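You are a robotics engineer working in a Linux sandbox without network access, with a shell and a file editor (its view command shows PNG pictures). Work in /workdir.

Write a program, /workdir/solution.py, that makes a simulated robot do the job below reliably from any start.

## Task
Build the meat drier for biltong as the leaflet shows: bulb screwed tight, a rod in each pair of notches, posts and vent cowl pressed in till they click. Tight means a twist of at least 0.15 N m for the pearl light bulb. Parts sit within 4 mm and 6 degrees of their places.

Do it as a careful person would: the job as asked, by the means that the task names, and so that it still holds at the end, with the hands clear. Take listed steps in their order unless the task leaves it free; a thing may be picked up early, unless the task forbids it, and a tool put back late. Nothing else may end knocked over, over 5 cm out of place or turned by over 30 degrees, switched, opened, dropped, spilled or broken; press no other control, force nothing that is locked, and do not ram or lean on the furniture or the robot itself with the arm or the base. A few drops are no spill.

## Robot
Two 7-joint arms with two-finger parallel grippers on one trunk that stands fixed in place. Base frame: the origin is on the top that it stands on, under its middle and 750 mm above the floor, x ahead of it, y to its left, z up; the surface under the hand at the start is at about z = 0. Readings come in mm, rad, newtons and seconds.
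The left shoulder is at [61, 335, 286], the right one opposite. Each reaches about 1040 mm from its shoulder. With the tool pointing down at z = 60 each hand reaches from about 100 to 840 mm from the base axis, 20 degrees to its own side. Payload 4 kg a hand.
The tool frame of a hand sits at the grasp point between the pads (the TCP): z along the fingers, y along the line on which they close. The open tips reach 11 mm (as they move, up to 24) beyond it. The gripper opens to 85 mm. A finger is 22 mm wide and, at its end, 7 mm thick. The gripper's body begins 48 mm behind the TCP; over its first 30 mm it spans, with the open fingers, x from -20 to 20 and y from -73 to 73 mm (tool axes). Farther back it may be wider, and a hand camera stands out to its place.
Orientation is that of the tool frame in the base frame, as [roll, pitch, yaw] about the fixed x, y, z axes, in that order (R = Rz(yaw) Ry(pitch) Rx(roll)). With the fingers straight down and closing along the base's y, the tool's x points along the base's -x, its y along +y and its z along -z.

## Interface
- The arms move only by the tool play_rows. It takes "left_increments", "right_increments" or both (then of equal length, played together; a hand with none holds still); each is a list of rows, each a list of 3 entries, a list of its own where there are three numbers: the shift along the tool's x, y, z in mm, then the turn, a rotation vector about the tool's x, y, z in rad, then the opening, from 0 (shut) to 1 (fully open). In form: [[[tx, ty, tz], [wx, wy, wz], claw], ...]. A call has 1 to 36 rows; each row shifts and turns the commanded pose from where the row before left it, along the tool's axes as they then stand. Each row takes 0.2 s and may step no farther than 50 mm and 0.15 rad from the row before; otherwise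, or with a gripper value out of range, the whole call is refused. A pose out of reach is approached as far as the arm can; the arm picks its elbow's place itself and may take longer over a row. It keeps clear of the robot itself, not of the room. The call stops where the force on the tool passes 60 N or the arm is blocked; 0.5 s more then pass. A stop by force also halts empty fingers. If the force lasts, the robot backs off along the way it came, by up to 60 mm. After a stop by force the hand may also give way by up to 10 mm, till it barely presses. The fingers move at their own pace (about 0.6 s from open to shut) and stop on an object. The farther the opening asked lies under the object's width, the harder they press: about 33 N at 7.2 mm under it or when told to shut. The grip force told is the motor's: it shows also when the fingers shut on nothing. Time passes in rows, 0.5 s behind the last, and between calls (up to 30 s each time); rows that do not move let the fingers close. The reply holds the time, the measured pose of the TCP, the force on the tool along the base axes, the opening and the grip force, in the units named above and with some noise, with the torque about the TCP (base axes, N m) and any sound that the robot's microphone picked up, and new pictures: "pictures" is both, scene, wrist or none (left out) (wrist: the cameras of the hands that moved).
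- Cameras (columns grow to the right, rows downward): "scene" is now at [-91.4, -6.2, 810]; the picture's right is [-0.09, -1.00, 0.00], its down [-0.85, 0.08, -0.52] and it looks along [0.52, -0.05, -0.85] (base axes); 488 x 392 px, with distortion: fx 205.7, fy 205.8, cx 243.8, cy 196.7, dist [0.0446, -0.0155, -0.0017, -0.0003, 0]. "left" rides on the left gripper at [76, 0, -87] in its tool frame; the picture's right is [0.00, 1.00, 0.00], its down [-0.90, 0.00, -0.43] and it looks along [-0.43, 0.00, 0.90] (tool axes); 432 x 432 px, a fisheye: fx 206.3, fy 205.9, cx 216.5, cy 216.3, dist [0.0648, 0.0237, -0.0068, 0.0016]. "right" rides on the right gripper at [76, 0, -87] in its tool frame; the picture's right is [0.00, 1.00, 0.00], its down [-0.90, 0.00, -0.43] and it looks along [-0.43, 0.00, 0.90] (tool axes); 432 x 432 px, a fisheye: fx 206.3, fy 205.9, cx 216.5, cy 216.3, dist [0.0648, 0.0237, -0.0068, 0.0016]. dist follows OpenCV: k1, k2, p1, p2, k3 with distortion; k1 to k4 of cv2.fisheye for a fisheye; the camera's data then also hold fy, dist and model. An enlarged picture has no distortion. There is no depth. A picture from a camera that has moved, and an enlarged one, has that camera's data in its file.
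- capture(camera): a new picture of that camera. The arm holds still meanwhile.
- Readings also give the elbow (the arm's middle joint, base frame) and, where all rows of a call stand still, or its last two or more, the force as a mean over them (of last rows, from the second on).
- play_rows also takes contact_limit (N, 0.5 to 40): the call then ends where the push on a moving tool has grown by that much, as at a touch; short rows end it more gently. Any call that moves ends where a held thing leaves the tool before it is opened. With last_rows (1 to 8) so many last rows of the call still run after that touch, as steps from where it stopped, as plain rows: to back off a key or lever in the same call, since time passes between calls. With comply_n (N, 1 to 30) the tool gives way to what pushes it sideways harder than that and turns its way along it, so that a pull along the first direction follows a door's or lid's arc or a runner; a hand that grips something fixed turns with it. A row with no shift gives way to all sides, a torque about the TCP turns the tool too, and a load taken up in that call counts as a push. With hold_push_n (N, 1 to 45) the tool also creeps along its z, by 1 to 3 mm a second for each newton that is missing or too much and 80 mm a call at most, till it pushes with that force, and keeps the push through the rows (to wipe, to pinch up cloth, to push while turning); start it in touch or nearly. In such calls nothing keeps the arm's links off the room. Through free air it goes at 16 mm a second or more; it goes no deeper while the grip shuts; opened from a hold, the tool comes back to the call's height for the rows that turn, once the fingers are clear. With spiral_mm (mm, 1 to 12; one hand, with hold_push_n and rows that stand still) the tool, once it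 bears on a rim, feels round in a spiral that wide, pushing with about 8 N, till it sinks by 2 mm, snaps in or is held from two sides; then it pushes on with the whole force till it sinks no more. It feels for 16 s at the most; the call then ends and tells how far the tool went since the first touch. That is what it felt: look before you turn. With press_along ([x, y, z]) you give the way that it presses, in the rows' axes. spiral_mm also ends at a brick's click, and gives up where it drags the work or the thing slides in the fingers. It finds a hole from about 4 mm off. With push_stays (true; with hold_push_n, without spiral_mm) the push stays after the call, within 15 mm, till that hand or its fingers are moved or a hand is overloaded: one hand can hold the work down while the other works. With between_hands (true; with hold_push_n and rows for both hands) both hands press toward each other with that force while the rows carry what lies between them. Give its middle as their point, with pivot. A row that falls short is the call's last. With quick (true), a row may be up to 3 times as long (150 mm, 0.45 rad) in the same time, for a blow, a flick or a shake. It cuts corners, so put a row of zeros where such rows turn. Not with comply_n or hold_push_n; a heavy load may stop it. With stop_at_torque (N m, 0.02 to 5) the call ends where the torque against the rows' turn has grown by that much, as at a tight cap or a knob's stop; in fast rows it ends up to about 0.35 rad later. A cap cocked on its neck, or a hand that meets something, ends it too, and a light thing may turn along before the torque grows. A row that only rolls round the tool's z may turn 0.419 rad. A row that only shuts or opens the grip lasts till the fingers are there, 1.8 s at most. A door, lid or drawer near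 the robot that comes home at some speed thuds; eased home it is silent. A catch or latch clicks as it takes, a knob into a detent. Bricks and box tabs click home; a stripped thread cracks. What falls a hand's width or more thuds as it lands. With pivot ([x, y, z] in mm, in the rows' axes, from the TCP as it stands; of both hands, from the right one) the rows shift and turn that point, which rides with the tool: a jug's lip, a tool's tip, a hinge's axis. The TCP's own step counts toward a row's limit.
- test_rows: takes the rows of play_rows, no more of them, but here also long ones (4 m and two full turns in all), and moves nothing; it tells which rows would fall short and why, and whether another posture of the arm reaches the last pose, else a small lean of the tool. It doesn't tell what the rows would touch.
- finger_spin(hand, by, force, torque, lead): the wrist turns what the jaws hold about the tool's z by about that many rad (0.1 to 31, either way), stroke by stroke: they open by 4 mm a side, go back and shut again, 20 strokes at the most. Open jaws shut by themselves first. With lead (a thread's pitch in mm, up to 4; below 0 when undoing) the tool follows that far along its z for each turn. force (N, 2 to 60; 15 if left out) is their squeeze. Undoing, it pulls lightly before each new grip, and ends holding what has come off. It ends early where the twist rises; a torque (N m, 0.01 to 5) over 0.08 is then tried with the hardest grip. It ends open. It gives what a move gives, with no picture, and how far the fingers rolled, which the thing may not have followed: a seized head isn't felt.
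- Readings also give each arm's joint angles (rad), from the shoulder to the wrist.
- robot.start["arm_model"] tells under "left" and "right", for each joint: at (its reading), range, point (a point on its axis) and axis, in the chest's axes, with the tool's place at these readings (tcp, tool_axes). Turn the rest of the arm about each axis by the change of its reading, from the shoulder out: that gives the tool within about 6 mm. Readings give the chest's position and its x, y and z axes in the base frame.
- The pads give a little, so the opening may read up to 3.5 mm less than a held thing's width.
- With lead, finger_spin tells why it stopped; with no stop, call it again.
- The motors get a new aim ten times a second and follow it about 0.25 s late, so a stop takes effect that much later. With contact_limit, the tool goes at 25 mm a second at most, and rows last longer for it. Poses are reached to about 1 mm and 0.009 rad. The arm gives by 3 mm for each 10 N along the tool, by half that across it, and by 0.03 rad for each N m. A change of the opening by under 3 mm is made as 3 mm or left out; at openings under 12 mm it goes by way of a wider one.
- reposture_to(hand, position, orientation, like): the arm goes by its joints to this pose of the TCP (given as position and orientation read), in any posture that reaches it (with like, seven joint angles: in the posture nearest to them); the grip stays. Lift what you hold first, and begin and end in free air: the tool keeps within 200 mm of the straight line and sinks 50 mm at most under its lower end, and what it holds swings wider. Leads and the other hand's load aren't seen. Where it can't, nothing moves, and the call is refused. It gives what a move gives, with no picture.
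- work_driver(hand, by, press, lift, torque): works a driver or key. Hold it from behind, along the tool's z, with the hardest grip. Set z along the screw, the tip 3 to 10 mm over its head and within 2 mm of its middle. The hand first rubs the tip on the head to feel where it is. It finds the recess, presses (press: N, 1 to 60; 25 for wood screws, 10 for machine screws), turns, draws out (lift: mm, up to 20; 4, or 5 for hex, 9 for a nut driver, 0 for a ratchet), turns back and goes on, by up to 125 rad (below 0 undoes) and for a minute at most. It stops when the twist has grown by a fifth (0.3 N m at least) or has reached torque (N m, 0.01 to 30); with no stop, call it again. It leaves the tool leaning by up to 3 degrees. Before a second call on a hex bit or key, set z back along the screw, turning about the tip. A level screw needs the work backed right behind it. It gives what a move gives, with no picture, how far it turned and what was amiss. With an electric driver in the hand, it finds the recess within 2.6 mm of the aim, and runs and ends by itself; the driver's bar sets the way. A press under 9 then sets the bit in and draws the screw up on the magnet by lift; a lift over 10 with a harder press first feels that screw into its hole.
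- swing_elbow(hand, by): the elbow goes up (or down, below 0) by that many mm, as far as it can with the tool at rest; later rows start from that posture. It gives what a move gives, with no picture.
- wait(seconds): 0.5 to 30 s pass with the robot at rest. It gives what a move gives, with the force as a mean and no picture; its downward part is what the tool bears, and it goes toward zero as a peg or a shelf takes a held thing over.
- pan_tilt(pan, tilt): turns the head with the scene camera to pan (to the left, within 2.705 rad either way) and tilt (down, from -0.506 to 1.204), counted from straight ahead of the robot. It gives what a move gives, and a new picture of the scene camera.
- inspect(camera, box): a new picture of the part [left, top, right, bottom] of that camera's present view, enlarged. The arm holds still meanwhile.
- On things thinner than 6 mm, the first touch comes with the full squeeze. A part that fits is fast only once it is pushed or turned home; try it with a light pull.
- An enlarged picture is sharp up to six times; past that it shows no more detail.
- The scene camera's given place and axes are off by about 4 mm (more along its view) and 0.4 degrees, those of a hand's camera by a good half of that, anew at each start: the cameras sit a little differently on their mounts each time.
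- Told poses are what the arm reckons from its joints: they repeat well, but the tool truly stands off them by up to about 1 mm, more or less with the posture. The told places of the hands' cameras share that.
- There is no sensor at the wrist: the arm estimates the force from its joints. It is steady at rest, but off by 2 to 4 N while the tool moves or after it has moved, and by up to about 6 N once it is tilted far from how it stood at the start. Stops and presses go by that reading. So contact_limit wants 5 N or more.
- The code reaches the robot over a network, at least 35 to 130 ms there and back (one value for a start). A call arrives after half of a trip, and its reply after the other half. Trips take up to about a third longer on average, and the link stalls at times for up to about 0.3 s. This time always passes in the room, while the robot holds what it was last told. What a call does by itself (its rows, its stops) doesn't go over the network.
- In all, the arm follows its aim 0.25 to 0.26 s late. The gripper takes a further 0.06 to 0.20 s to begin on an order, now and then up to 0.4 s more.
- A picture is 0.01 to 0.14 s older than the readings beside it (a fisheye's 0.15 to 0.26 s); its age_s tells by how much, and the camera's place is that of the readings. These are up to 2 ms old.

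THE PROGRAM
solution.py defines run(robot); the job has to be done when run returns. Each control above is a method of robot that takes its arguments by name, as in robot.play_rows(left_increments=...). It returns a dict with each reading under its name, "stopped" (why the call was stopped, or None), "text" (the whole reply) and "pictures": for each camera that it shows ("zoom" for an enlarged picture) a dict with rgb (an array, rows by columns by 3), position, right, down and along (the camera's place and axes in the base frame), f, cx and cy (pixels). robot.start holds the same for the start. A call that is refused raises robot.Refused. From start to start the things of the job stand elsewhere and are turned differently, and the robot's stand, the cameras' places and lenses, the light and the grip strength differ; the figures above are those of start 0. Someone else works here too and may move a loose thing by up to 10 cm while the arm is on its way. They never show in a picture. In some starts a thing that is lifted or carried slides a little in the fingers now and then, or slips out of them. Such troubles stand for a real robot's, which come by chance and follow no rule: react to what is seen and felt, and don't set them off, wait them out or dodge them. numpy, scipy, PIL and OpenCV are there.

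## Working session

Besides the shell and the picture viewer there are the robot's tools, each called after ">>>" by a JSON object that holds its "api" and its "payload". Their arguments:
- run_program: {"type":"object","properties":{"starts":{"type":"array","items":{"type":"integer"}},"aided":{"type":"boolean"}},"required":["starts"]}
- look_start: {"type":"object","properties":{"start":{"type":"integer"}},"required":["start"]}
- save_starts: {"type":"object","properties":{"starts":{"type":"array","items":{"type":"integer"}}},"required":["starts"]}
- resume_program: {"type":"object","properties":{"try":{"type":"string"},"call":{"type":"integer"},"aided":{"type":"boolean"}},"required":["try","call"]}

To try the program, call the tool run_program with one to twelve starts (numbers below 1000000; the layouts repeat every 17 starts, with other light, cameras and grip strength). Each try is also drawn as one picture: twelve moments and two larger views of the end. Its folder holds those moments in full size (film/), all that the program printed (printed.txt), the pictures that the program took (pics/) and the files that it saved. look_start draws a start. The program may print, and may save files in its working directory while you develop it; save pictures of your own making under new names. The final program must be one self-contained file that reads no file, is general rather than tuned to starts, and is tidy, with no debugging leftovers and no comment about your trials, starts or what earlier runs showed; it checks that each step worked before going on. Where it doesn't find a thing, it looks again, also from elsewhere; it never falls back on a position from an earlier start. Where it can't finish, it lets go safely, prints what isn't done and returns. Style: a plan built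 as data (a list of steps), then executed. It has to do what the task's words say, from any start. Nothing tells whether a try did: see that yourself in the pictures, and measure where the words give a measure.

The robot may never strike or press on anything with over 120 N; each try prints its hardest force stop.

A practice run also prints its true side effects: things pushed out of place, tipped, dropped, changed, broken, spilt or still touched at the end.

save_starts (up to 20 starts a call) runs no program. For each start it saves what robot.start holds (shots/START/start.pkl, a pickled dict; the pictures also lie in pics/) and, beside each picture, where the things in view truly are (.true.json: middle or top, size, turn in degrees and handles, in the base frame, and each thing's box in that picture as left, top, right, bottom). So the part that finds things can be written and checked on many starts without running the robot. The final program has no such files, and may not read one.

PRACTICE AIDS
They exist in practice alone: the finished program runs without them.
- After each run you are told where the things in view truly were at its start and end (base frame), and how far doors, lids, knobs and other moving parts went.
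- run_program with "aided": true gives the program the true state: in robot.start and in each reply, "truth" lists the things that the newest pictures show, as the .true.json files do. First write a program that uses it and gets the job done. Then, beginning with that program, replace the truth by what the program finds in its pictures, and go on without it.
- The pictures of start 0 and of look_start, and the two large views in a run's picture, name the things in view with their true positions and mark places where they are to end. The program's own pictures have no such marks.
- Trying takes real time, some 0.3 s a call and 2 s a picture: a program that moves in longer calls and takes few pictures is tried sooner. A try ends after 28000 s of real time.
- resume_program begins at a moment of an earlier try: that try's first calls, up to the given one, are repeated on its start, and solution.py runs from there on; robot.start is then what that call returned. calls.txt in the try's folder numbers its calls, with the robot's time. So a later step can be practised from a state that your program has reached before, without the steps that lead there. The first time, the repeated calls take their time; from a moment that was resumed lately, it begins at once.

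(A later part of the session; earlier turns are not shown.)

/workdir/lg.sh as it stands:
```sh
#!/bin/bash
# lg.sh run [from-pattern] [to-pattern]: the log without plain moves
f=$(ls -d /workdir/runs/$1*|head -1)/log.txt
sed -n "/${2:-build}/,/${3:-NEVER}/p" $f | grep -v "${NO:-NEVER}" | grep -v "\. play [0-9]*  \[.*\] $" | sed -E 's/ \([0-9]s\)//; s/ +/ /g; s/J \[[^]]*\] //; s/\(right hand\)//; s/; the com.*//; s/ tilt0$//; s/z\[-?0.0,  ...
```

```bash
cd /workdir && python3 rep.py 059 400; NO="xx" ./lg.sh 059_start153 "= 2 " "Stopped" | head -24; grep -n "calibrate\|sight_in" runs/059_start153/log.txt | cut -c1-200; grep "fit #.* POST" runs/059_start153/log.txt | head -8 | cut -c1-160
```

```text
059_start145 done 15 0:reach | 3:again | 5:reach
059_start146 done 15 0:aside,repick | 4:again | 5:E[0,0,5] | 10:touch,"the rod slipped out of the fingers",repick,reach
059_start147 done 15 4:E[1,1,5],E[2,1,5] | 5:E[1,1,5] | 9:E[1,4,1],E[1,3,2],E[0,4,1]
059_start148 done 15 5:reach
059_start149 done 15 2:E[1,0,5] | 9:E[0,1,4] | 14:aside,repick
059_start150 done 15 0:seek | 12:reach | 14:MOVED cowl,"the cowl does not show where it was",seek,repick
059_start151 done 15 2:E[0,-1,5] | 5:reach | 12:reach | 14:aside,repick,E[-4,2,0],slid
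059_start152 done 15 0:again
059_start153 done 2 2:seek,nudge,"the hand has no room at the post",reach,nudge,"the hand has no room at the post",reach,nudge,"the hand has no room at the post",reach,nudge,"the hand has no room at the post",reach,nudge,"the hand has no room at the post",reach,nudge,"the hand has no room at the post",reach,nudge,"the hand has no room at the post",reach,nudge,"the hand has no room at the post",reach,nudge,"the hand h
059_start154 done 1 0:MOVED guard,slid,E[-22,0,-11],nudge,"the hand has no room at the bulb",seek,repick | 1:touch,"the guard slipped out of the fingers",repick,"the guard hangs by the finger tips",slid,seek,repick,E[-2,5,-1],E[-3,5,0],E[-2,5,0],E[-1,6,3],E[-2,4,2],E[-1,3,4],E[-1,1,4],E[0,0,5],E[0,-1,7],E[0,1,4],"the guard slipped out of the fingers",reach,reach,seek,repick,slid,E[0,0,7],E[0,0,7],E[1,0,6],E[0,0,7],E[
059_start155 done 15 2:again | 3:slid | 5:slid | 8:E[0,0,-4] | 9:slid | 13:"the lid slipped out of the fingers",repick
059_start156 done 15 2:slid,E[0,1,7] | 9:E[0,4,1],slid
145 > build ==================== 2 press in post 1 real 625s
149 < fit #122 POST q0.18 [ 184.1 -126.3 12.1] z[0.02, 0.01, 1.0] h-1.2 ERR[-43.8 -0.6 0.1]
149 < fit #123 POST q0.61 [ 229.2 -124.8 12. ] up h0.4 ERR[-0.6 -0. -0. ]
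150 < fit #124 BASE q0.81 [ 0.3 64.4 39.8] up h-1.0 ERR[ 0.6 -0.5 13.8]
150 < fit #125 BASE q0.81 [ 0.3 64.4 39.8] up h-1.0 ERR[ 0.6 -0.5 13.8]
150 < fit #126 BASE q0.51 [33.8 63.8 39.8] up h-0.8 ERR[34.1 -1.1 13.8]
150 > seek post
156 < fit #127 POST q0.24 [ 2.1 -140.4 11.6] z[-0.01, 0.05, 1.0] h-89.7 ERR[-229. -10.7 -0.5]
156 < fit #128 POST q0.25 [ 77.3 -164.3 9.3] z[-0.03, 0.06, 1.0] h-114.1 ERR[-155.8 -33.6 -3. ]
156 < fit #129 POST q0.31 [ 327.5 -115.4 12.5] z[0.04, -0.02, 1.0] h-136.8 ERR[-9.8 7.3 0.3]
156 < fit #130 POST q0.21 [ 33.6 -178.4 11.3] z[0.02, 0.07, 1.0] h-180.6 ERR[-193.9 -45.7 -1. ]
156 < fit #131 POST q0.40 [ 228.5 -124.7 34.1] z[0.01, -0.0, 1.0] h-180.3 ERR[-0.4 -0.2 22.1]
156 < fit #132 POST q0.30 [ 52.4 -183.6 1.7] z[-0.13, 0.09, 0.99] h-182.0 ERR[-192. -49.1 -11.7]
156 < fit #133 POST q0.31 [ 38.4 -154. 14.8] z[-0.17, 0.03, 0.99] h-171.6 ERR[-209.8 -25.9 1.2]
156 < fit #134 POST q0.25 [ 87.9 -162.2 14.6] z[-0.16, 0.04, 0.99] h-198.1 ERR[-159.3 -33.6 1.2]
156 < fit #135 POST q0.21 [ 72.5 -41.6 14. ] z[-0.1, -0.08, 0.99] h-148.7 ERR[-168.4 74. 1.1]
156 < fit #136 POST q0.29 [ -2.5 -152. 13.6] z[-0.2, 0.0, 0.98] h-157.6 ERR[-254.5 -27. -0.6]
156 < fit #137 POST q0.19 [261.6 14.7 10.6] z[0.17, 0.2, 0.97] h-307.1 ERR[ -6.4 160.4 -5.2]
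156 < fit #138 POST q0.34 [ 68.8 -159.7 15.5] z[-0.33, 0.04, 0.94] h-187.2 ERR[-197.9 -31.2 -2.8]
156 < fit #139 POST q0.28 [ 87.7 -49.2 11.9] z[-0.31, 0.01, 0.95] h-172.2 ERR[-176.4 76.4 -5.5]
156 < fit #140 POST q0.31 [ 36.8 -158.9 15. ] z[-0.35, 0.03, 0.94] h-190.1 ERR[-231.1 -30.9 -3.8]
156 < fit #141 POST q0.28 [ 84.9 -136.5 12.4] z[-0.34, -0.06, 0.94] h-166.5 ERR[-182.7 -18.4 -6.4]
156 < fit #142 POST q0.54 [ 104.5 -159.4 32.1] z[-1.0, 0.02, -0.07] h-24.4 ERR[-234.5 -32.6 -96.9]
156 < fit #143 POST q0.55 [ 134.3 -158.1 12.9] z[-1.0, 0.01, 0.03] h-144.3 ERR[-204.9 -32.5 -104.5]
20:  35   61.3  < calibrate [2.3, 2.14, 0.69, 0.09, -0.02, -0.14] [ 0.1 65.8 40. ] z[0.0, -0.0, 1.0] h-0.0 (1s)
75:  39  101.0  < calibrate [2.72, 1.58, 0.26, 0.02, -0.08, -0.17] [-0.1 65.6 40. ] z[0.0, -0.0, 1.0] h0.0 (1s)
77:  44  106.0  < sight_in [1.23, 0.66, -3.89, 0.19, -0.24, 0.26] (0s)
  35   61.3  < fit #29 POST q-0.02 [ 185.9 -124.3   12. ] z[-0.01, -0.0, 1.0] h-0.3 ERR[-45.9  -0.1   0. ] tilt0 (0s)
  35   61.3  < fit #30 POST q0.32 [ 240.4 -127.2   12. ] z[0.0, -0.0, 1.0] h-0.7 ERR[10.5 -2.6  0. ] tilt0 (0s)
  35   61.3  < fit #31 POST q0.26 [ 297. -127.   12.] z[0.01, 0.01, 1.0] h0.2 ERR[12.5 -1.8 -0. ] tilt0 (0s)
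  35   61.3  < fit #32 POST q0.23 [ 357.1 -127.    12. ] z[-0.0, 0.01, 1.0] h-0.4 ERR[14.6 -1.1  0. ] tilt0 (0s)
  35   61.3  < fit #40 POST q0.03 [-274.2  125.3   12. ] z[0.0, -0.02, 1.0] h-180.3 ERR[-504.1  247.9    0. ] tilt0 (0s)
  35   61.3  < fit #41 POST q0.04 [-328.7  126.2   12. ] z[-0.0, -0.02, 1.0] h-180.0 ERR[-559.   248.4    0. ] tilt0 (0s)
  35   61.3  < fit #42 POST q0.07 [-388.   125.2   12. ] z[0.03, 0.01, 1.0] h-180.2 ERR[-615.2  250.7    0. ] tilt0 (0s)
  35   61.3  < fit #43 POST q0.02 [-441.7  125.4   12. ] z[0.0, 0.02, 1.0] h-179.7 ERR[-671.7  252.    -0. ] tilt0 (0s)
```

```bash
cd /workdir && grep "fit #.* BOARD" runs/059_start153/log.txt | cut -c1-140; sed -n '/^def board_in/,/^$/p' src/*.py; sed -n '/^BOARD = /,/^$/p' src/b_shapes.py | head -20; for d in runs/05[3-9]_*; do [ -f $d/log.txt ] && echo "$(basename $d) $(grep 'fit #.* BOARD' $d/log.txt | sed -E 's/.*BOARD (q[0-9.-]*) (\[[^]]*\]).*h([-0-9.]*) .*/\1 \2 \3/' | tr -s ' ' | tr '\n' ' ')"; done | grep q
```

```text
  27   33.8  < fit #0 BOARD q0.55 [-45.9  -1.7  12. ] z[0.0, 0.0, 1.0] h-0.1  (0s)
  35   61.3  < fit #4 BOARD q0.56 [-43.7   0.3  12. ] z[0.0, 0.0, 1.0] h-0.0  (1s)
def board_in(pictures):
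    """The pose of the big blue board and how well it matches; the first picture shows the whole table."""
    picture, cell = pictures[0], 15
    smooth = cv2.GaussianBlur(picture.rgb, (0, 0), 1) + 4
    blueness = np.log(smooth[..., 2] / smooth[..., 0])
    steps = np.arange(-1100, 1100, cell)
    size = tuple(2 * half // cell | 1 for half in BOARD_HALF)
    best = {cast: (-np.inf, None) for cast in (.15, .05, -.05, -.15)}
    for yaw in range(0, 180, 3):
        points = apply(upright(Z * BOARD_THICK, yaw), lattice(steps, steps, [0]))
        behind_mast = (points[:, 0] < 60) & (abs(points[:, 1]) < 130)
        near = picture.shows(points) & ~behind_mast & (np.linalg.norm(points, axis=1) < 1100)
        for cast in best:
            blue = np.clip((picture.at(blueness, picture.project(points)) - cast) / .1, 0, 1) * near
            blue = blue.reshape(len(steps), -1)
            score = 1.5 * ndimage.uniform_filter(blue, size) - ndimage.uniform_filter(blue, np.add(size, 6))
            if score.max() > best[cast][0]:
                best[cast] = score.max(), upright(points[score.argmax()], yaw)
    found = [locate(BOARD, pose, pictures, (15, 15, 0, 0, 0, 2)) for _, pose in best.values()]
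    return max(found, key=lambda f: f[1])
# ---------------------------------------------------------------- the things on the table

BOARD = Shape(marks=[mark(oblong(*BOARD_HALF, 0))])
LEAFLET_CORNERS = np.array([(-210, -75, 4), (210, -75, 4), (210, 76, 265), (-210, 76, 265)])
LEAFLET = Shape(marks=[mark(LEAFLET_CORNERS, np.zeros(3))], colour='pale',
                spots=[(x, -75 + 151 * t, 4 + 261 * t) for x in (-205, -70, 70, 205) for t in (.02, .5, .98)])
HOLDER_MARKS = [mark(circle(19.1, 28)), mark(circle(14.7, 28))]
HOLDER = Shape(marks=HOLDER_MARKS, colour='pale', spots=circle(16.7, 28, 8))
BASE = Shape(marks=plate_marks(-BASE_THICK, 0) + [mark(oblong(10.55, 10.55, 0, x, y)) for x, y in HOLES],
             colour='wood', spots=oblong(60, 55, 0))
BASE_AND_HOLDER = Shape(marks=[BASE.marks] + HOLDER_MARKS)
FRAME = Shape(marks=[m for x, y in HOLES for m in checker(POST_LENGTH - HOLE_DEPTH, x, y)])
RING = Shape(marks=[mark(circle(20.3, 14.5)), mark(circle(15, 14.5))], colour='wood', spots=circle(17.6, 14.5, 8))
BALL = Shape([lathe(GLOBE)], colour='pale', spots=np.vstack([circle(14, 0, 8), [(0, 0, 0)]]))
BULB = Shape([lathe(GLASS), lathe(CAP)], colour='pale', spots=circle(12, 0, 6))
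GUARD_SHAPE = Shape([lathe(GUARD)], [mark(circle(27.2, 89.5))], 'grey', circle(14, 92, 6))
GROOVES = [mark([(x, 10, 30), (x, 10, 205)], Y, False) @ turn(Z * yaw)[:3, :3]
           for x in (-2, 2) for yaw in (0, 90, 180, 270)]
POST = Shape([corners((-10, -10, 0), (10, 10, POST_LENGTH - 5))], checker(POST_LENGTH) + GROOVES)
VENT_MARKS = [mark(oblong(35, 25, y, 0, 48)[:, (0, 2, 1)], Y * y) for y in (-1.5, 1.5)]
END_PANEL = Shape(marks=panel_marks(55, NOTCHES) + VENT_MARKS, colour='pale',
                  spots=[(x, 0, PANEL_HEIGHT - 3) for x in (-46, -15, 15, 46)])
053_start123 q0.52 [ 1.5 -1.1 12. ] -0.2 q0.56 [ 0.5 -0.9 12. ] -0.1 
053_start124 q0.61 [-2. -1. 12.] -0.0 q0.68 [-0.2 0.7 12. ] -0.0 
053_start125 q0.62 [-3. 0.4 12. ] -0.0 q0.66 [ 1.5 0.3 12. ] -0.0 
053_start127 q0.64 [ 3. 1.9 12. ] -0.1 q0.66 [ 0.4 0.3 12. ] -0.1 
053_start128 q0.49 [ 0.3 1.8 12. ] -1.1 q0.59 [-0.3 -0.8 12. ] -0.0 
053_start129 q0.57 [ 6.3 -1.4 12. ] -0.2 q0.67 [ 0.5 -0.6 12. ] 0.0 
053_start130 q0.60 [-2.7 2.8 12. ] -0.0 q0.60 [-0.6 0.8 12. ] 0.0 
053_start131 q0.66 [-3.3 -1.8 12. ] -0.1 q0.71 [-0.5 -0.1 12. ] -0.1 
056_start132 q0.61 [-0.1 -0.3 12. ] -0.0 q0.63 [ 1. -0.4 12. ] -0.0 
056_start133 q0.53 [ 2. 4. 12.] -0.1 q0.56 [ 3.2 3.6 12. ] -0.1 
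056_start134 q0.58 [-3.5 -0.9 12. ] 0.1 q0.58 [ 1.1 -0.6 12. ] -0.0 
056_start135 q0.63 [-1.5 0.1 12. ] 0.0 q0.65 [ 1. 0.1 12. ] -0.0 
056_start136 q0.56 [-3.1 -5.1 12. ] -0.1 q0.62 [-1.2 -1.3 12. ] -0.1 
056_start137 q0.54 [-0.4 -1.4 12. ] -0.1 q0.68 [ 0.3 0.3 12. ] -0.0 
056_start138 q0.58 [ 2.6 1.1 12. ] -0.1 q0.58 [ 1.1 0.9 12. ] -0.1 
056_start139 q0.48 [ 0.7 -2.7 12. ] -0.1 q0.62 [-0.2 0.5 12. ] -0.2 
057_start132 q0.60 [ 0.1 -0.4 12. ] -0.0 q0.63 [ 0.8 -0.7 12. ] -0.0 
057_start133 q0.54 [ 3.3 4.1 12. ] -0.1 q0.58 [ 0.5 -0. 12. ] -0.1 
057_start135 q0.62 [-1.6 0.1 12. ] 0.0 q0.65 [ 1.1 -0. 12. ] -0.0 
057_start136 q0.56 [-3.2 -5. 12. ] -0.1 q0.61 [-1.6 -1.3 12. ] -0.1 
057_start140 q0.58 [-1.7 -2.1 12. ] -0.0 q0.61 [ 0.7 -0.4 12. ] 0.0 
057_start141 q0.64 [-3.7 -0.4 12. ] 0.0 q0.64 [ 2.5 -0.3 12. ] 0.0 
057_start142 q0.62 [-2.1 0.2 12. ] -0.1 q0.63 [ 0.8 0.1 12. ] -0.2 
057_start144 q0.58 [-0.1 1. 12. ] 0.2 q0.67 [ 0.5 0.4 12. ] 0.0 
059_start145 q0.52 [-0.2 0.8 12. ] 0.2 q0.59 [ 1.7 -0.7 12. ] 0.0 
059_start146 q0.52 [ 1.8 1. 12. ] -0.2 q0.62 [ 0.9 -0.8 12. ] 0.0 
059_start147 q0.58 [-0.8 -3.9 12. ] -0.0 q0.60 [ 2.5 -0. 12. ] 0.0 
059_start148 q0.56 [ 0.8 0.9 12. ] 0.0 q0.57 [ 2.7 0.3 12. ] 0.1 
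059_start149 q0.62 [ 0.7 4.9 12. ] 0.0 q0.66 [ 1.3 -0.3 12. ] 0.0 
059_start150 q0.52 [ 5. 1.8 12. ] 0.2 q0.57 [ 2.2 0.4 12. ] 0.1 
059_start151 q0.55 [ 1. -3.4 12. ] -0.0 q0.62 [ 0.7 -1.4 12. ] 0.0 
059_start152 q0.56 [ 1.4 -2.6 12. ] -0.0 q0.62 [ 2.1 0.8 12. ] 0.0 
059_start153 q0.55 [-45.9 -1.7 12. ] -0.1 q0.56 [-43.7 0.3 12. ] -0.0 
059_start154 q0.60 [-6.8 1.3 12. ] -0.1 q0.68 [ 0.7 -0.1 12. ] -0.0 
059_start155 q0.50 [ 3.8 -4.9 12. ] -0.0 q0.62 [ 1.5 0.4 12. ] -0.1 
059_start156 q0.58 [-1.8 -1.7 12. ] 0.3 q0.61 [ 2.2 1.8 12. ] -0.2 
```

```bash
cd /workdir && python3 show.py 059_start153 0 && echo ok
```

```text
ok
```

View /workdir/v/a.png

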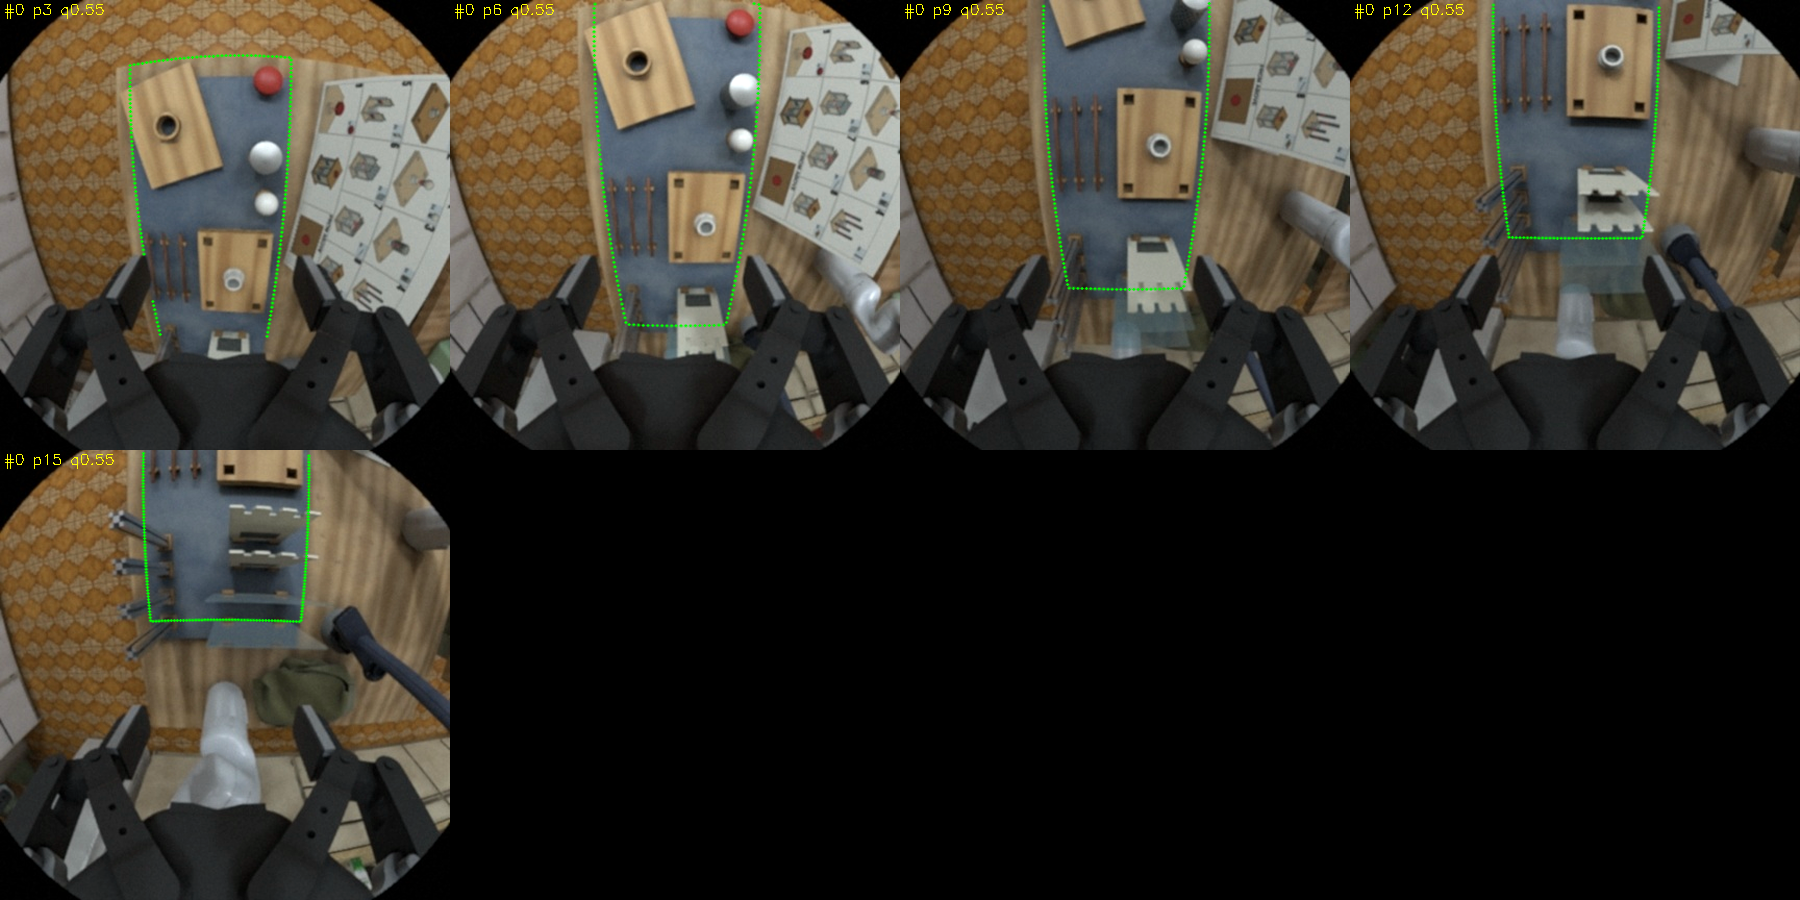

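```bash
cd /workdir && sed -n '/^class Shape/,/^# -----/p' src/b_shapes.py | head -75; sed -n '/^def rate/,/^def scan/p' src/b_shapes.py;  sed -n '/^def narrow/,$p' src/b_shapes.py | head -100; grep -n "^def " src/b_shapes.py
```

```text
class Shape:
    """What shows of a thing: the outline of its convex hulls, its marks, and the colour at some spots."""

    def __init__(self, hulls=(), marks=(), colour=None, spots=()):
        self.hulls, self.colour, self.spots = hulls, colour, np.array(spots, float)
        self.marks = np.concatenate(marks) if marks else np.zeros((0, 3, 3))
        points = np.vstack([*hulls, self.marks[:, 0]])
        self.middle = (points.min(0) + points.max(0)) / 2
        self.radius = np.linalg.norm(points - self.middle, axis=1).max()

    def lines(self, eye):
        """The short pieces of edge that show from a point."""
        shown = [self.marks[np.einsum('ij,ij->i', eye - self.marks[:, 0], self.marks[:, 2]) >= 0, :2]]
        axes = turn(swing(Z, self.middle - eye + 1e-6))[:3, :3]

        def flat(points):
            local = (points - eye) @ axes
            return (1000 * local[:, :2] / np.maximum(local[:, 2:], 1)).astype(np.float32)

        rims = [hull[cv2.convexHull(flat(hull), returnPoints=False)[:, 0]] for hull in self.hulls]
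        for rim in rims:
            cut = pieces(rim, np.roll(rim, -1, 0))
            for other in (flat(r) for r in rims if r is not rim):
                cut = cut[[cv2.pointPolygonTest(other, p, False) < 0 for p in flat(cut.mean(1)).tolist()]]
            shown.append(cut)
        return np.concatenate(shown)

    def sample(self, picture, pose, count):
        """Points spread evenly along the edges in a picture, their normals there, and the length shown in px."""
        cut = self.lines(apply(inverse(pose), picture.eye))
        cut = cut[picture.shows(apply(pose, cut.mean(1)))]
        run = np.diff(picture.project(apply(pose, cut)), axis=1)[:, 0]
        length = np.linalg.norm(run, axis=1)
        total = length.sum()
        if total < 12:
            return None
        along = (np.arange(count) + .5) * total / count
        index = np.searchsorted(np.cumsum(length), along)
        part = 1 - (np.cumsum(length)[index] - along) / length[index]
        points = cut[index, 0] + (cut[index, 1] - cut[index, 0]) * part[:, None]
        return points, unit(run[index]) @ np.array([[0., 1], [-1, 0]]), total


def hand_boxes(width):
    """The hand at an opening, as boxes (pose, half sizes) in the tool frame."""
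    def link(a, b, half_x, half_thick):
        (ya, za), (yb, zb) = a, b
        pose = moved(turn(X * np.degrees(np.arctan2(ya - yb, zb - za))), (0, (ya + yb) / 2, (za + zb) / 2))
        return pose, np.array([half_x, half_thick, np.hypot(ya - yb, za - zb) / 2])

    half, tip = width / 2, finger_tip(width)
    elbow = np.interp(width, (0, 40, 85), (56, 62, 63)), np.interp(width, (0, 40, 85), (-61, -73, -87))
    boxes = [(shift(0, 0, -63), np.array([20, 30, 15])), (shift(0, 0, -108), np.array([37, 42, 32])),
             (shift(76, 0, -100) @ turn(Y * -25), np.array([18, 20, 14])),
             (shift(56, 0, -153), np.array([15, 47, 14])), (shift(-43, 0, -102), np.array([12, 21, 17]))]
    for side in (1, -1):
        for a, b, half_x, half_thick in (((half + 3.6, tip), (half + 3.6, tip - 38), 11, 3.6),
                                         ((half + 6, tip - 22), (half + 26, tip - 52), 13, 6),
                                         ((half + 26, tip - 47), elbow, 13, 6),
                                         ((half + 8, tip - 40), (14, -77), 19.5, 6.5)):
            boxes.append(link((side * a[0], a[1]), (side * b[0], b[1]), half_x, half_thick))
    return boxes


def finger_tip(width):
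    """How far the finger tips reach beyond the TCP at an opening."""
    return np.sqrt(57.5 ** 2 - (width / 2 - 5.7) ** 2) - 33


@cache
def hand_points(width):
    boxes = hand_boxes(width) + [(shift(40, 0, -125), np.array([40, 20, 12]))]
    return np.vstack([apply(pose, block(-half, half, 7 if half[1] < 7 else 16)) for pose, half in boxes]
                     + [circle(48, z, 16) for z in range(-140, -340, -25)])

def rate(shape, pose, pictures, blur, turns=None, shifts=np.zeros((1, 3)), count=100):
    """How well a shape matches the pictures, from about 0 to 1, after each of some small turns and shifts."""
    total, weight = 0, 25
    for picture in pictures:
        sample = shape.sample(picture, pose, count)
        if sample is None:
            continue
        points, normals, length = sample

        def pixels(local):
            world = apply(pose, local)
            return picture.project((world if turns is None else world @ turns.transpose(0, 2, 1)) + shifts[:, None])

        match = picture.agreement(pixels(points), normals, blur * picture.scale(apply(pose, points.mean(0)))).mean(1)
        if shape.colour:
            spots = shape.spots[picture.shows(apply(pose, shape.spots))]
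            if len(spots):
                match *= .3 + .7 * picture.likeness(shape.colour, pixels(spots)).mean(1)
        share = min(length, 100 + length / 4)
        total, weight = total + match * share, weight + share
    return total / weight + np.zeros(len(shifts))


def quality(shape, pose, pictures, blur=.5):
    return rate(shape, pose, pictures, blur, count=200)[0]


def evidence(shape, pose, pictures, ways=(Z,), blur=.5):
    """How much speaks for a shape being at a pose, by those of its edges that would show a shift along some ways."""
    total = 0
    for picture in pictures:
        sample = shape.sample(picture, pose, 300)
        if sample is not None:
            points, normals, length = apply(pose, sample[0]), *sample[1:]
            pixels, scale = picture.project(points), picture.scale(apply(pose, sample[0]).mean(0))
            shifts = [((picture.project(points + way) - pixels) * normals).sum(1) / scale for way in ways]
            match = picture.agreement(pixels, normals, blur * scale)
            total += (np.minimum(np.square(shifts).sum(0) / .16, 1) * (match - .15)).mean() * length
    return total


def narrow(shape, pose, pictures, doubt, pivot=None, rounds=8, finest=.4):
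    """The best pose near a guess, by a random search that narrows down.

    doubt holds the likely shifts and turns along the axes of pivot (by default level, at the shape's middle)."""
    pivot = frame(apply(pose, shape.middle)) if pivot is None else pivot
    random, doubt, strayed = np.random.default_rng(0), np.array(doubt, float), np.zeros(6)
    axes, root = pivot[:3, :3], np.diag(doubt)
    for _ in range(rounds):
        steps = random.standard_normal((300, 6)) @ root
        steps[0] = 0
        turns = Rotation.from_rotvec(np.radians(steps[:, 3:]) @ axes.T).as_matrix()
        shifts = pivot[:3, 3] + steps[:, :3] @ axes.T - turns @ pivot[:3, 3]
        sizes = np.sort(steps.std(0) * np.r_[1, 1, 1, [shape.radius / 80] * 3])
        scores = rate(shape, pose, pictures, np.clip(sizes[-2] / 2, finest, 4), turns, shifts, 80)
        order = np.argsort(.005 * (((strayed + steps) / (doubt + 1e-3)) ** 2).sum(1) - scores)
        best = order[0]
        change, strayed = frame(shifts[best], turns[best]), strayed + steps[best]
        pose, pivot = change @ pose, frame(apply(change, pivot[:3, 3]), axes)
        near = steps[order[:25]] - steps[best]
        values, vectors = np.linalg.eigh(.5 * near.T @ near / len(near) + .1 * root.T @ root)
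        root = (vectors * np.sqrt(np.maximum(values, 0))).T
    return pose


def trace(picture, pixels, normals, reach):
    """The offset along each normal to the clearest edge nearby, and that edge's weight."""
    offsets = np.arange(-np.ceil(reach) - 2, np.ceil(reach) + 2.1, .5)
    tangents = normals @ np.array([[0., -1], [1, 0]])
    profile = 0
    for along in (-3, -1.5, 0, 1.5, 3):
        at = ((pixels + along * tangents)[:, None] + offsets[:, None] * normals[:, None]).astype(np.float32)
        profile = profile + cv2.remap(picture.tones, at[..., 0], at[..., 1], cv2.INTER_LINEAR) / 5
    slope = np.linalg.norm(ndimage.gaussian_filter1d(profile, 1.6, axis=1, order=1), axis=2) * 2
    peaks = (slope[:, 1:-1] > slope[:, :-2]) & (slope[:, 1:-1] >= slope[:, 2:])
    merit = peaks * slope[:, 1:-1] / (slope[:, 1:-1] + .25) * np.exp(-(offsets[1:-1] / reach) ** 2)
    row, best = np.arange(len(pixels)), merit.argmax(1) + 1
    before, peak, after = (slope[row, best + i] for i in (-1, 0, 1))
    fraction = np.clip((after - before) / (2 * (2 * peak - before - after) + 1e-9), -.5, .5)
    return offsets[best] + fraction / 2, peaks[row, best - 1] * peak ** 2 / (peak ** 2 + .15 ** 2)


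def solve(shape, pictures, arrange, doubt, reach, rough=None):
    """Least squares on traced edges. arrange(values) sets things up and gives the shape's pose.

    With rough (a doubt as for narrow), the shape is at first looked for in each picture by itself."""
    doubt = np.array(doubt, float)
    values = np.zeros(len(doubt))
    for near in (reach, reach * .7, reach * .5, reach * .35, reach * .25):
        pose, found = arrange(values * doubt), []
        for picture in pictures:
            sample = shape.sample(picture, pose, 250)
            if sample is not None:
                points, normals, length = sample
                shown = narrow(shape, pose, [picture], rough) if rough and near == reach else pose
                pixels = picture.project(apply(shown, points))
                wide = np.clip(near * picture.scale(apply(pose, points.mean(0))), 1.5, 20)
                offsets, weights = trace(picture, pixels, normals, wide)
                found.append((picture, points, normals, pixels + normals * offsets[:, None],
                              weights * min(1, length / 1500), wide / 2.5))
        if not found:
            break

        def misses(trial):
            placed = arrange(trial * doubt)
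            return np.concatenate([((picture.project(apply(placed, points)) - pixels) * normals).sum(1)
                                   for picture, points, normals, pixels, _, _ in found])

        miss = misses(values)
        slopes = np.column_stack([(misses(values + step) - miss) / 1e-3 for step in np.eye(len(doubt)) * 1e-3])
        weights = np.concatenate([f[4] for f in found])
        widths = np.concatenate([np.full(len(f[4]), f[5]) for f in found])
        step = np.zeros(len(doubt))
        for _ in range(6):
            trust = slopes.T * (weights / (1 + ((miss + slopes @ step) / widths) ** 2) / 4)
            step = -np.linalg.solve(trust @ slopes + np.eye(len(doubt)), trust @ miss + values)
        values = values + step
    return arrange(values * doubt)


def polish(shape, pose, pictures, doubt, pivot=None, reach=1.5):
    pivot = frame(apply(pose, shape.middle)) if pivot is None else pivot
    return solve(shape, pictures, lambda by: nudged(pivot, by) @ inverse(pivot) @ pose, doubt, reach)


def locate(shape, pose, pictures, doubt, pivot=None):
    """The pose of a shape near a guess, and how well it matches there."""
    pose = polish(shape, narrow(shape, pose, pictures, doubt, pivot), pictures, doubt, pivot)
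    return pose, quality(shape, pose, pictures)


def scan(shape, pictures, places, attitudes, keep, apart, blur=2.5):
def narrow(shape, pose, pictures, doubt, pivot=None, rounds=8, finest=.4):
    """The best pose near a guess, by a random search that narrows down.

    doubt holds the likely shifts and turns along the axes of pivot (by default level, at the shape's middle)."""
    pivot = frame(apply(pose, shape.middle)) if pivot is None else pivot
    random, doubt, strayed = np.random.default_rng(0), np.array(doubt, float), np.zeros(6)
    axes, root = pivot[:3, :3], np.diag(doubt)
    for _ in range(rounds):
        steps = random.standard_normal((300, 6)) @ root
        steps[0] = 0
        turns = Rotation.from_rotvec(np.radians(steps[:, 3:]) @ axes.T).as_matrix()
        shifts = pivot[:3, 3] + steps[:, :3] @ axes.T - turns @ pivot[:3, 3]
        sizes = np.sort(steps.std(0) * np.r_[1, 1, 1, [shape.radius / 80] * 3])
        scores = rate(shape, pose, pictures, np.clip(sizes[-2] / 2, finest, 4), turns, shifts, 80)
        order = np.argsort(.005 * (((strayed + steps) / (doubt + 1e-3)) ** 2).sum(1) - scores)
        best = order[0]
        change, strayed = frame(shifts[best], turns[best]), strayed + steps[best]
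        pose, pivot = change @ pose, frame(apply(change, pivot[:3, 3]), axes)
        near = steps[order[:25]] - steps[best]
        values, vectors = np.linalg.eigh(.5 * near.T @ near / len(near) + .1 * root.T @ root)
        root = (vectors * np.sqrt(np.maximum(values, 0))).T
    return pose


def trace(picture, pixels, normals, reach):
    """The offset along each normal to the clearest edge nearby, and that edge's weight."""
    offsets = np.arange(-np.ceil(reach) - 2, np.ceil(reach) + 2.1, .5)
    tangents = normals @ np.array([[0., -1], [1, 0]])
    profile = 0
    for along in (-3, -1.5, 0, 1.5, 3):
        at = ((pixels + along * tangents)[:, None] + offsets[:, None] * normals[:, None]).astype(np.float32)
        profile = profile + cv2.remap(picture.tones, at[..., 0], at[..., 1], cv2.INTER_LINEAR) / 5
    slope = np.linalg.norm(ndimage.gaussian_filter1d(profile, 1.6, axis=1, order=1), axis=2) * 2
    peaks = (slope[:, 1:-1] > slope[:, :-2]) & (slope[:, 1:-1] >= slope[:, 2:])
    merit = peaks * slope[:, 1:-1] / (slope[:, 1:-1] + .25) * np.exp(-(offsets[1:-1] / reach) ** 2)
    row, best = np.arange(len(pixels)), merit.argmax(1) + 1
    before, peak, after = (slope[row, best + i] for i in (-1, 0, 1))
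    fraction = np.clip((after - before) / (2 * (2 * peak - before - after) + 1e-9), -.5, .5)
    return offsets[best] + fraction / 2, peaks[row, best - 1] * peak ** 2 / (peak ** 2 + .15 ** 2)


def solve(shape, pictures, arrange, doubt, reach, rough=None):
    """Least squares on traced edges. arrange(values) sets things up and gives the shape's pose.

    With rough (a doubt as for narrow), the shape is at first looked for in each picture by itself."""
    doubt = np.array(doubt, float)
    values = np.zeros(len(doubt))
    for near in (reach, reach * .7, reach * .5, reach * .35, reach * .25):
        pose, found = arrange(values * doubt), []
        for picture in pictures:
            sample = shape.sample(picture, pose, 250)
            if sample is not None:
                points, normals, length = sample
                shown = narrow(shape, pose, [picture], rough) if rough and near == reach else pose
                pixels = picture.project(apply(shown, points))
                wide = np.clip(near * picture.scale(apply(pose, points.mean(0))), 1.5, 20)
                offsets, weights = trace(picture, pixels, normals, wide)
                found.append((picture, points, normals, pixels + normals * offsets[:, None],
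                              weights * min(1, length / 1500), wide / 2.5))
        if not found:
            break

        def misses(trial):
            placed = arrange(trial * doubt)
            return np.concatenate([((picture.project(apply(placed, points)) - pixels) * normals).sum(1)
                                   for picture, points, normals, pixels, _, _ in found])

        miss = misses(values)
        slopes = np.column_stack([(misses(values + step) - miss) / 1e-3 for step in np.eye(len(doubt)) * 1e-3])
        weights = np.concatenate([f[4] for f in found])
        widths = np.concatenate([np.full(len(f[4]), f[5]) for f in found])
        step = np.zeros(len(doubt))
        for _ in range(6):
            trust = slopes.T * (weights / (1 + ((miss + slopes @ step) / widths) ** 2) / 4)
            step = -np.linalg.solve(trust @ slopes + np.eye(len(doubt)), trust @ miss + values)
        values = values + step
    return arrange(values * doubt)


def polish(shape, pose, pictures, doubt, pivot=None, reach=1.5):
    pivot = frame(apply(pose, shape.middle)) if pivot is None else pivot
    return solve(shape, pictures, lambda by: nudged(pivot, by) @ inverse(pivot) @ pose, doubt, reach)


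def locate(shape, pose, pictures, doubt, pivot=None):
    """The pose of a shape near a guess, and how well it matches there."""
    pose = polish(shape, narrow(shape, pose, pictures, doubt, pivot), pictures, doubt, pivot)
    return pose, quality(shape, pose, pictures)


def scan(shape, pictures, places, attitudes, keep, apart, blur=2.5):
    """The best matching poses, some way apart, among all places (n x 3) and attitudes (poses at the origin)."""
    _, tiles = np.unique(places[:, :2] // 90, axis=0, return_inverse=True)
    scores = np.zeros((len(places), len(attitudes)))
    for tile in range(tiles.max() + 1):
        inside = tiles.ravel() == tile
        middle = places[inside].mean(0)
        for index, attitude in enumerate(attitudes):
            pose = moved(attitude, middle)
            aim = apply(pose, shape.middle)
3:def block(low, high, step=4):
9:def corners(low, high):
13:def circle(radius, z, count=32):
18:def oblong(half_x, half_y, z, x=0, y=0):
22:def lathe(profile, step=None):
31:def pieces(starts, ends, step=8):
41:def mark(points, facing=Z, closed=True):
91:def hand_boxes(width):
112:def finger_tip(width):
118:def hand_points(width):
146:def checker(z, x=0, y=0):
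152:def plate_marks(low, high):
158:def panel_marks(half, notches):
205:def rate(shape, pose, pictures, blur, turns=None, shifts=np.zeros((1, 3)), count=100):
228:def quality(shape, pose, pictures, blur=.5):
232:def evidence(shape, pose, pictures, ways=(Z,), blur=.5):
246:def narrow(shape, pose, pictures, doubt, pivot=None, rounds=8, finest=.4):
270:def trace(picture, pixels, normals, reach):
287:def solve(shape, pictures, arrange, doubt, reach, rough=None):
325:def polish(shape, pose, pictures, doubt, pivot=None, reach=1.5):
330:def locate(shape, pose, pictures, doubt, pivot=None):
336:def scan(shape, pictures, places, attitudes, keep, apart, blur=2.5):
357:def board_in(pictures):
```

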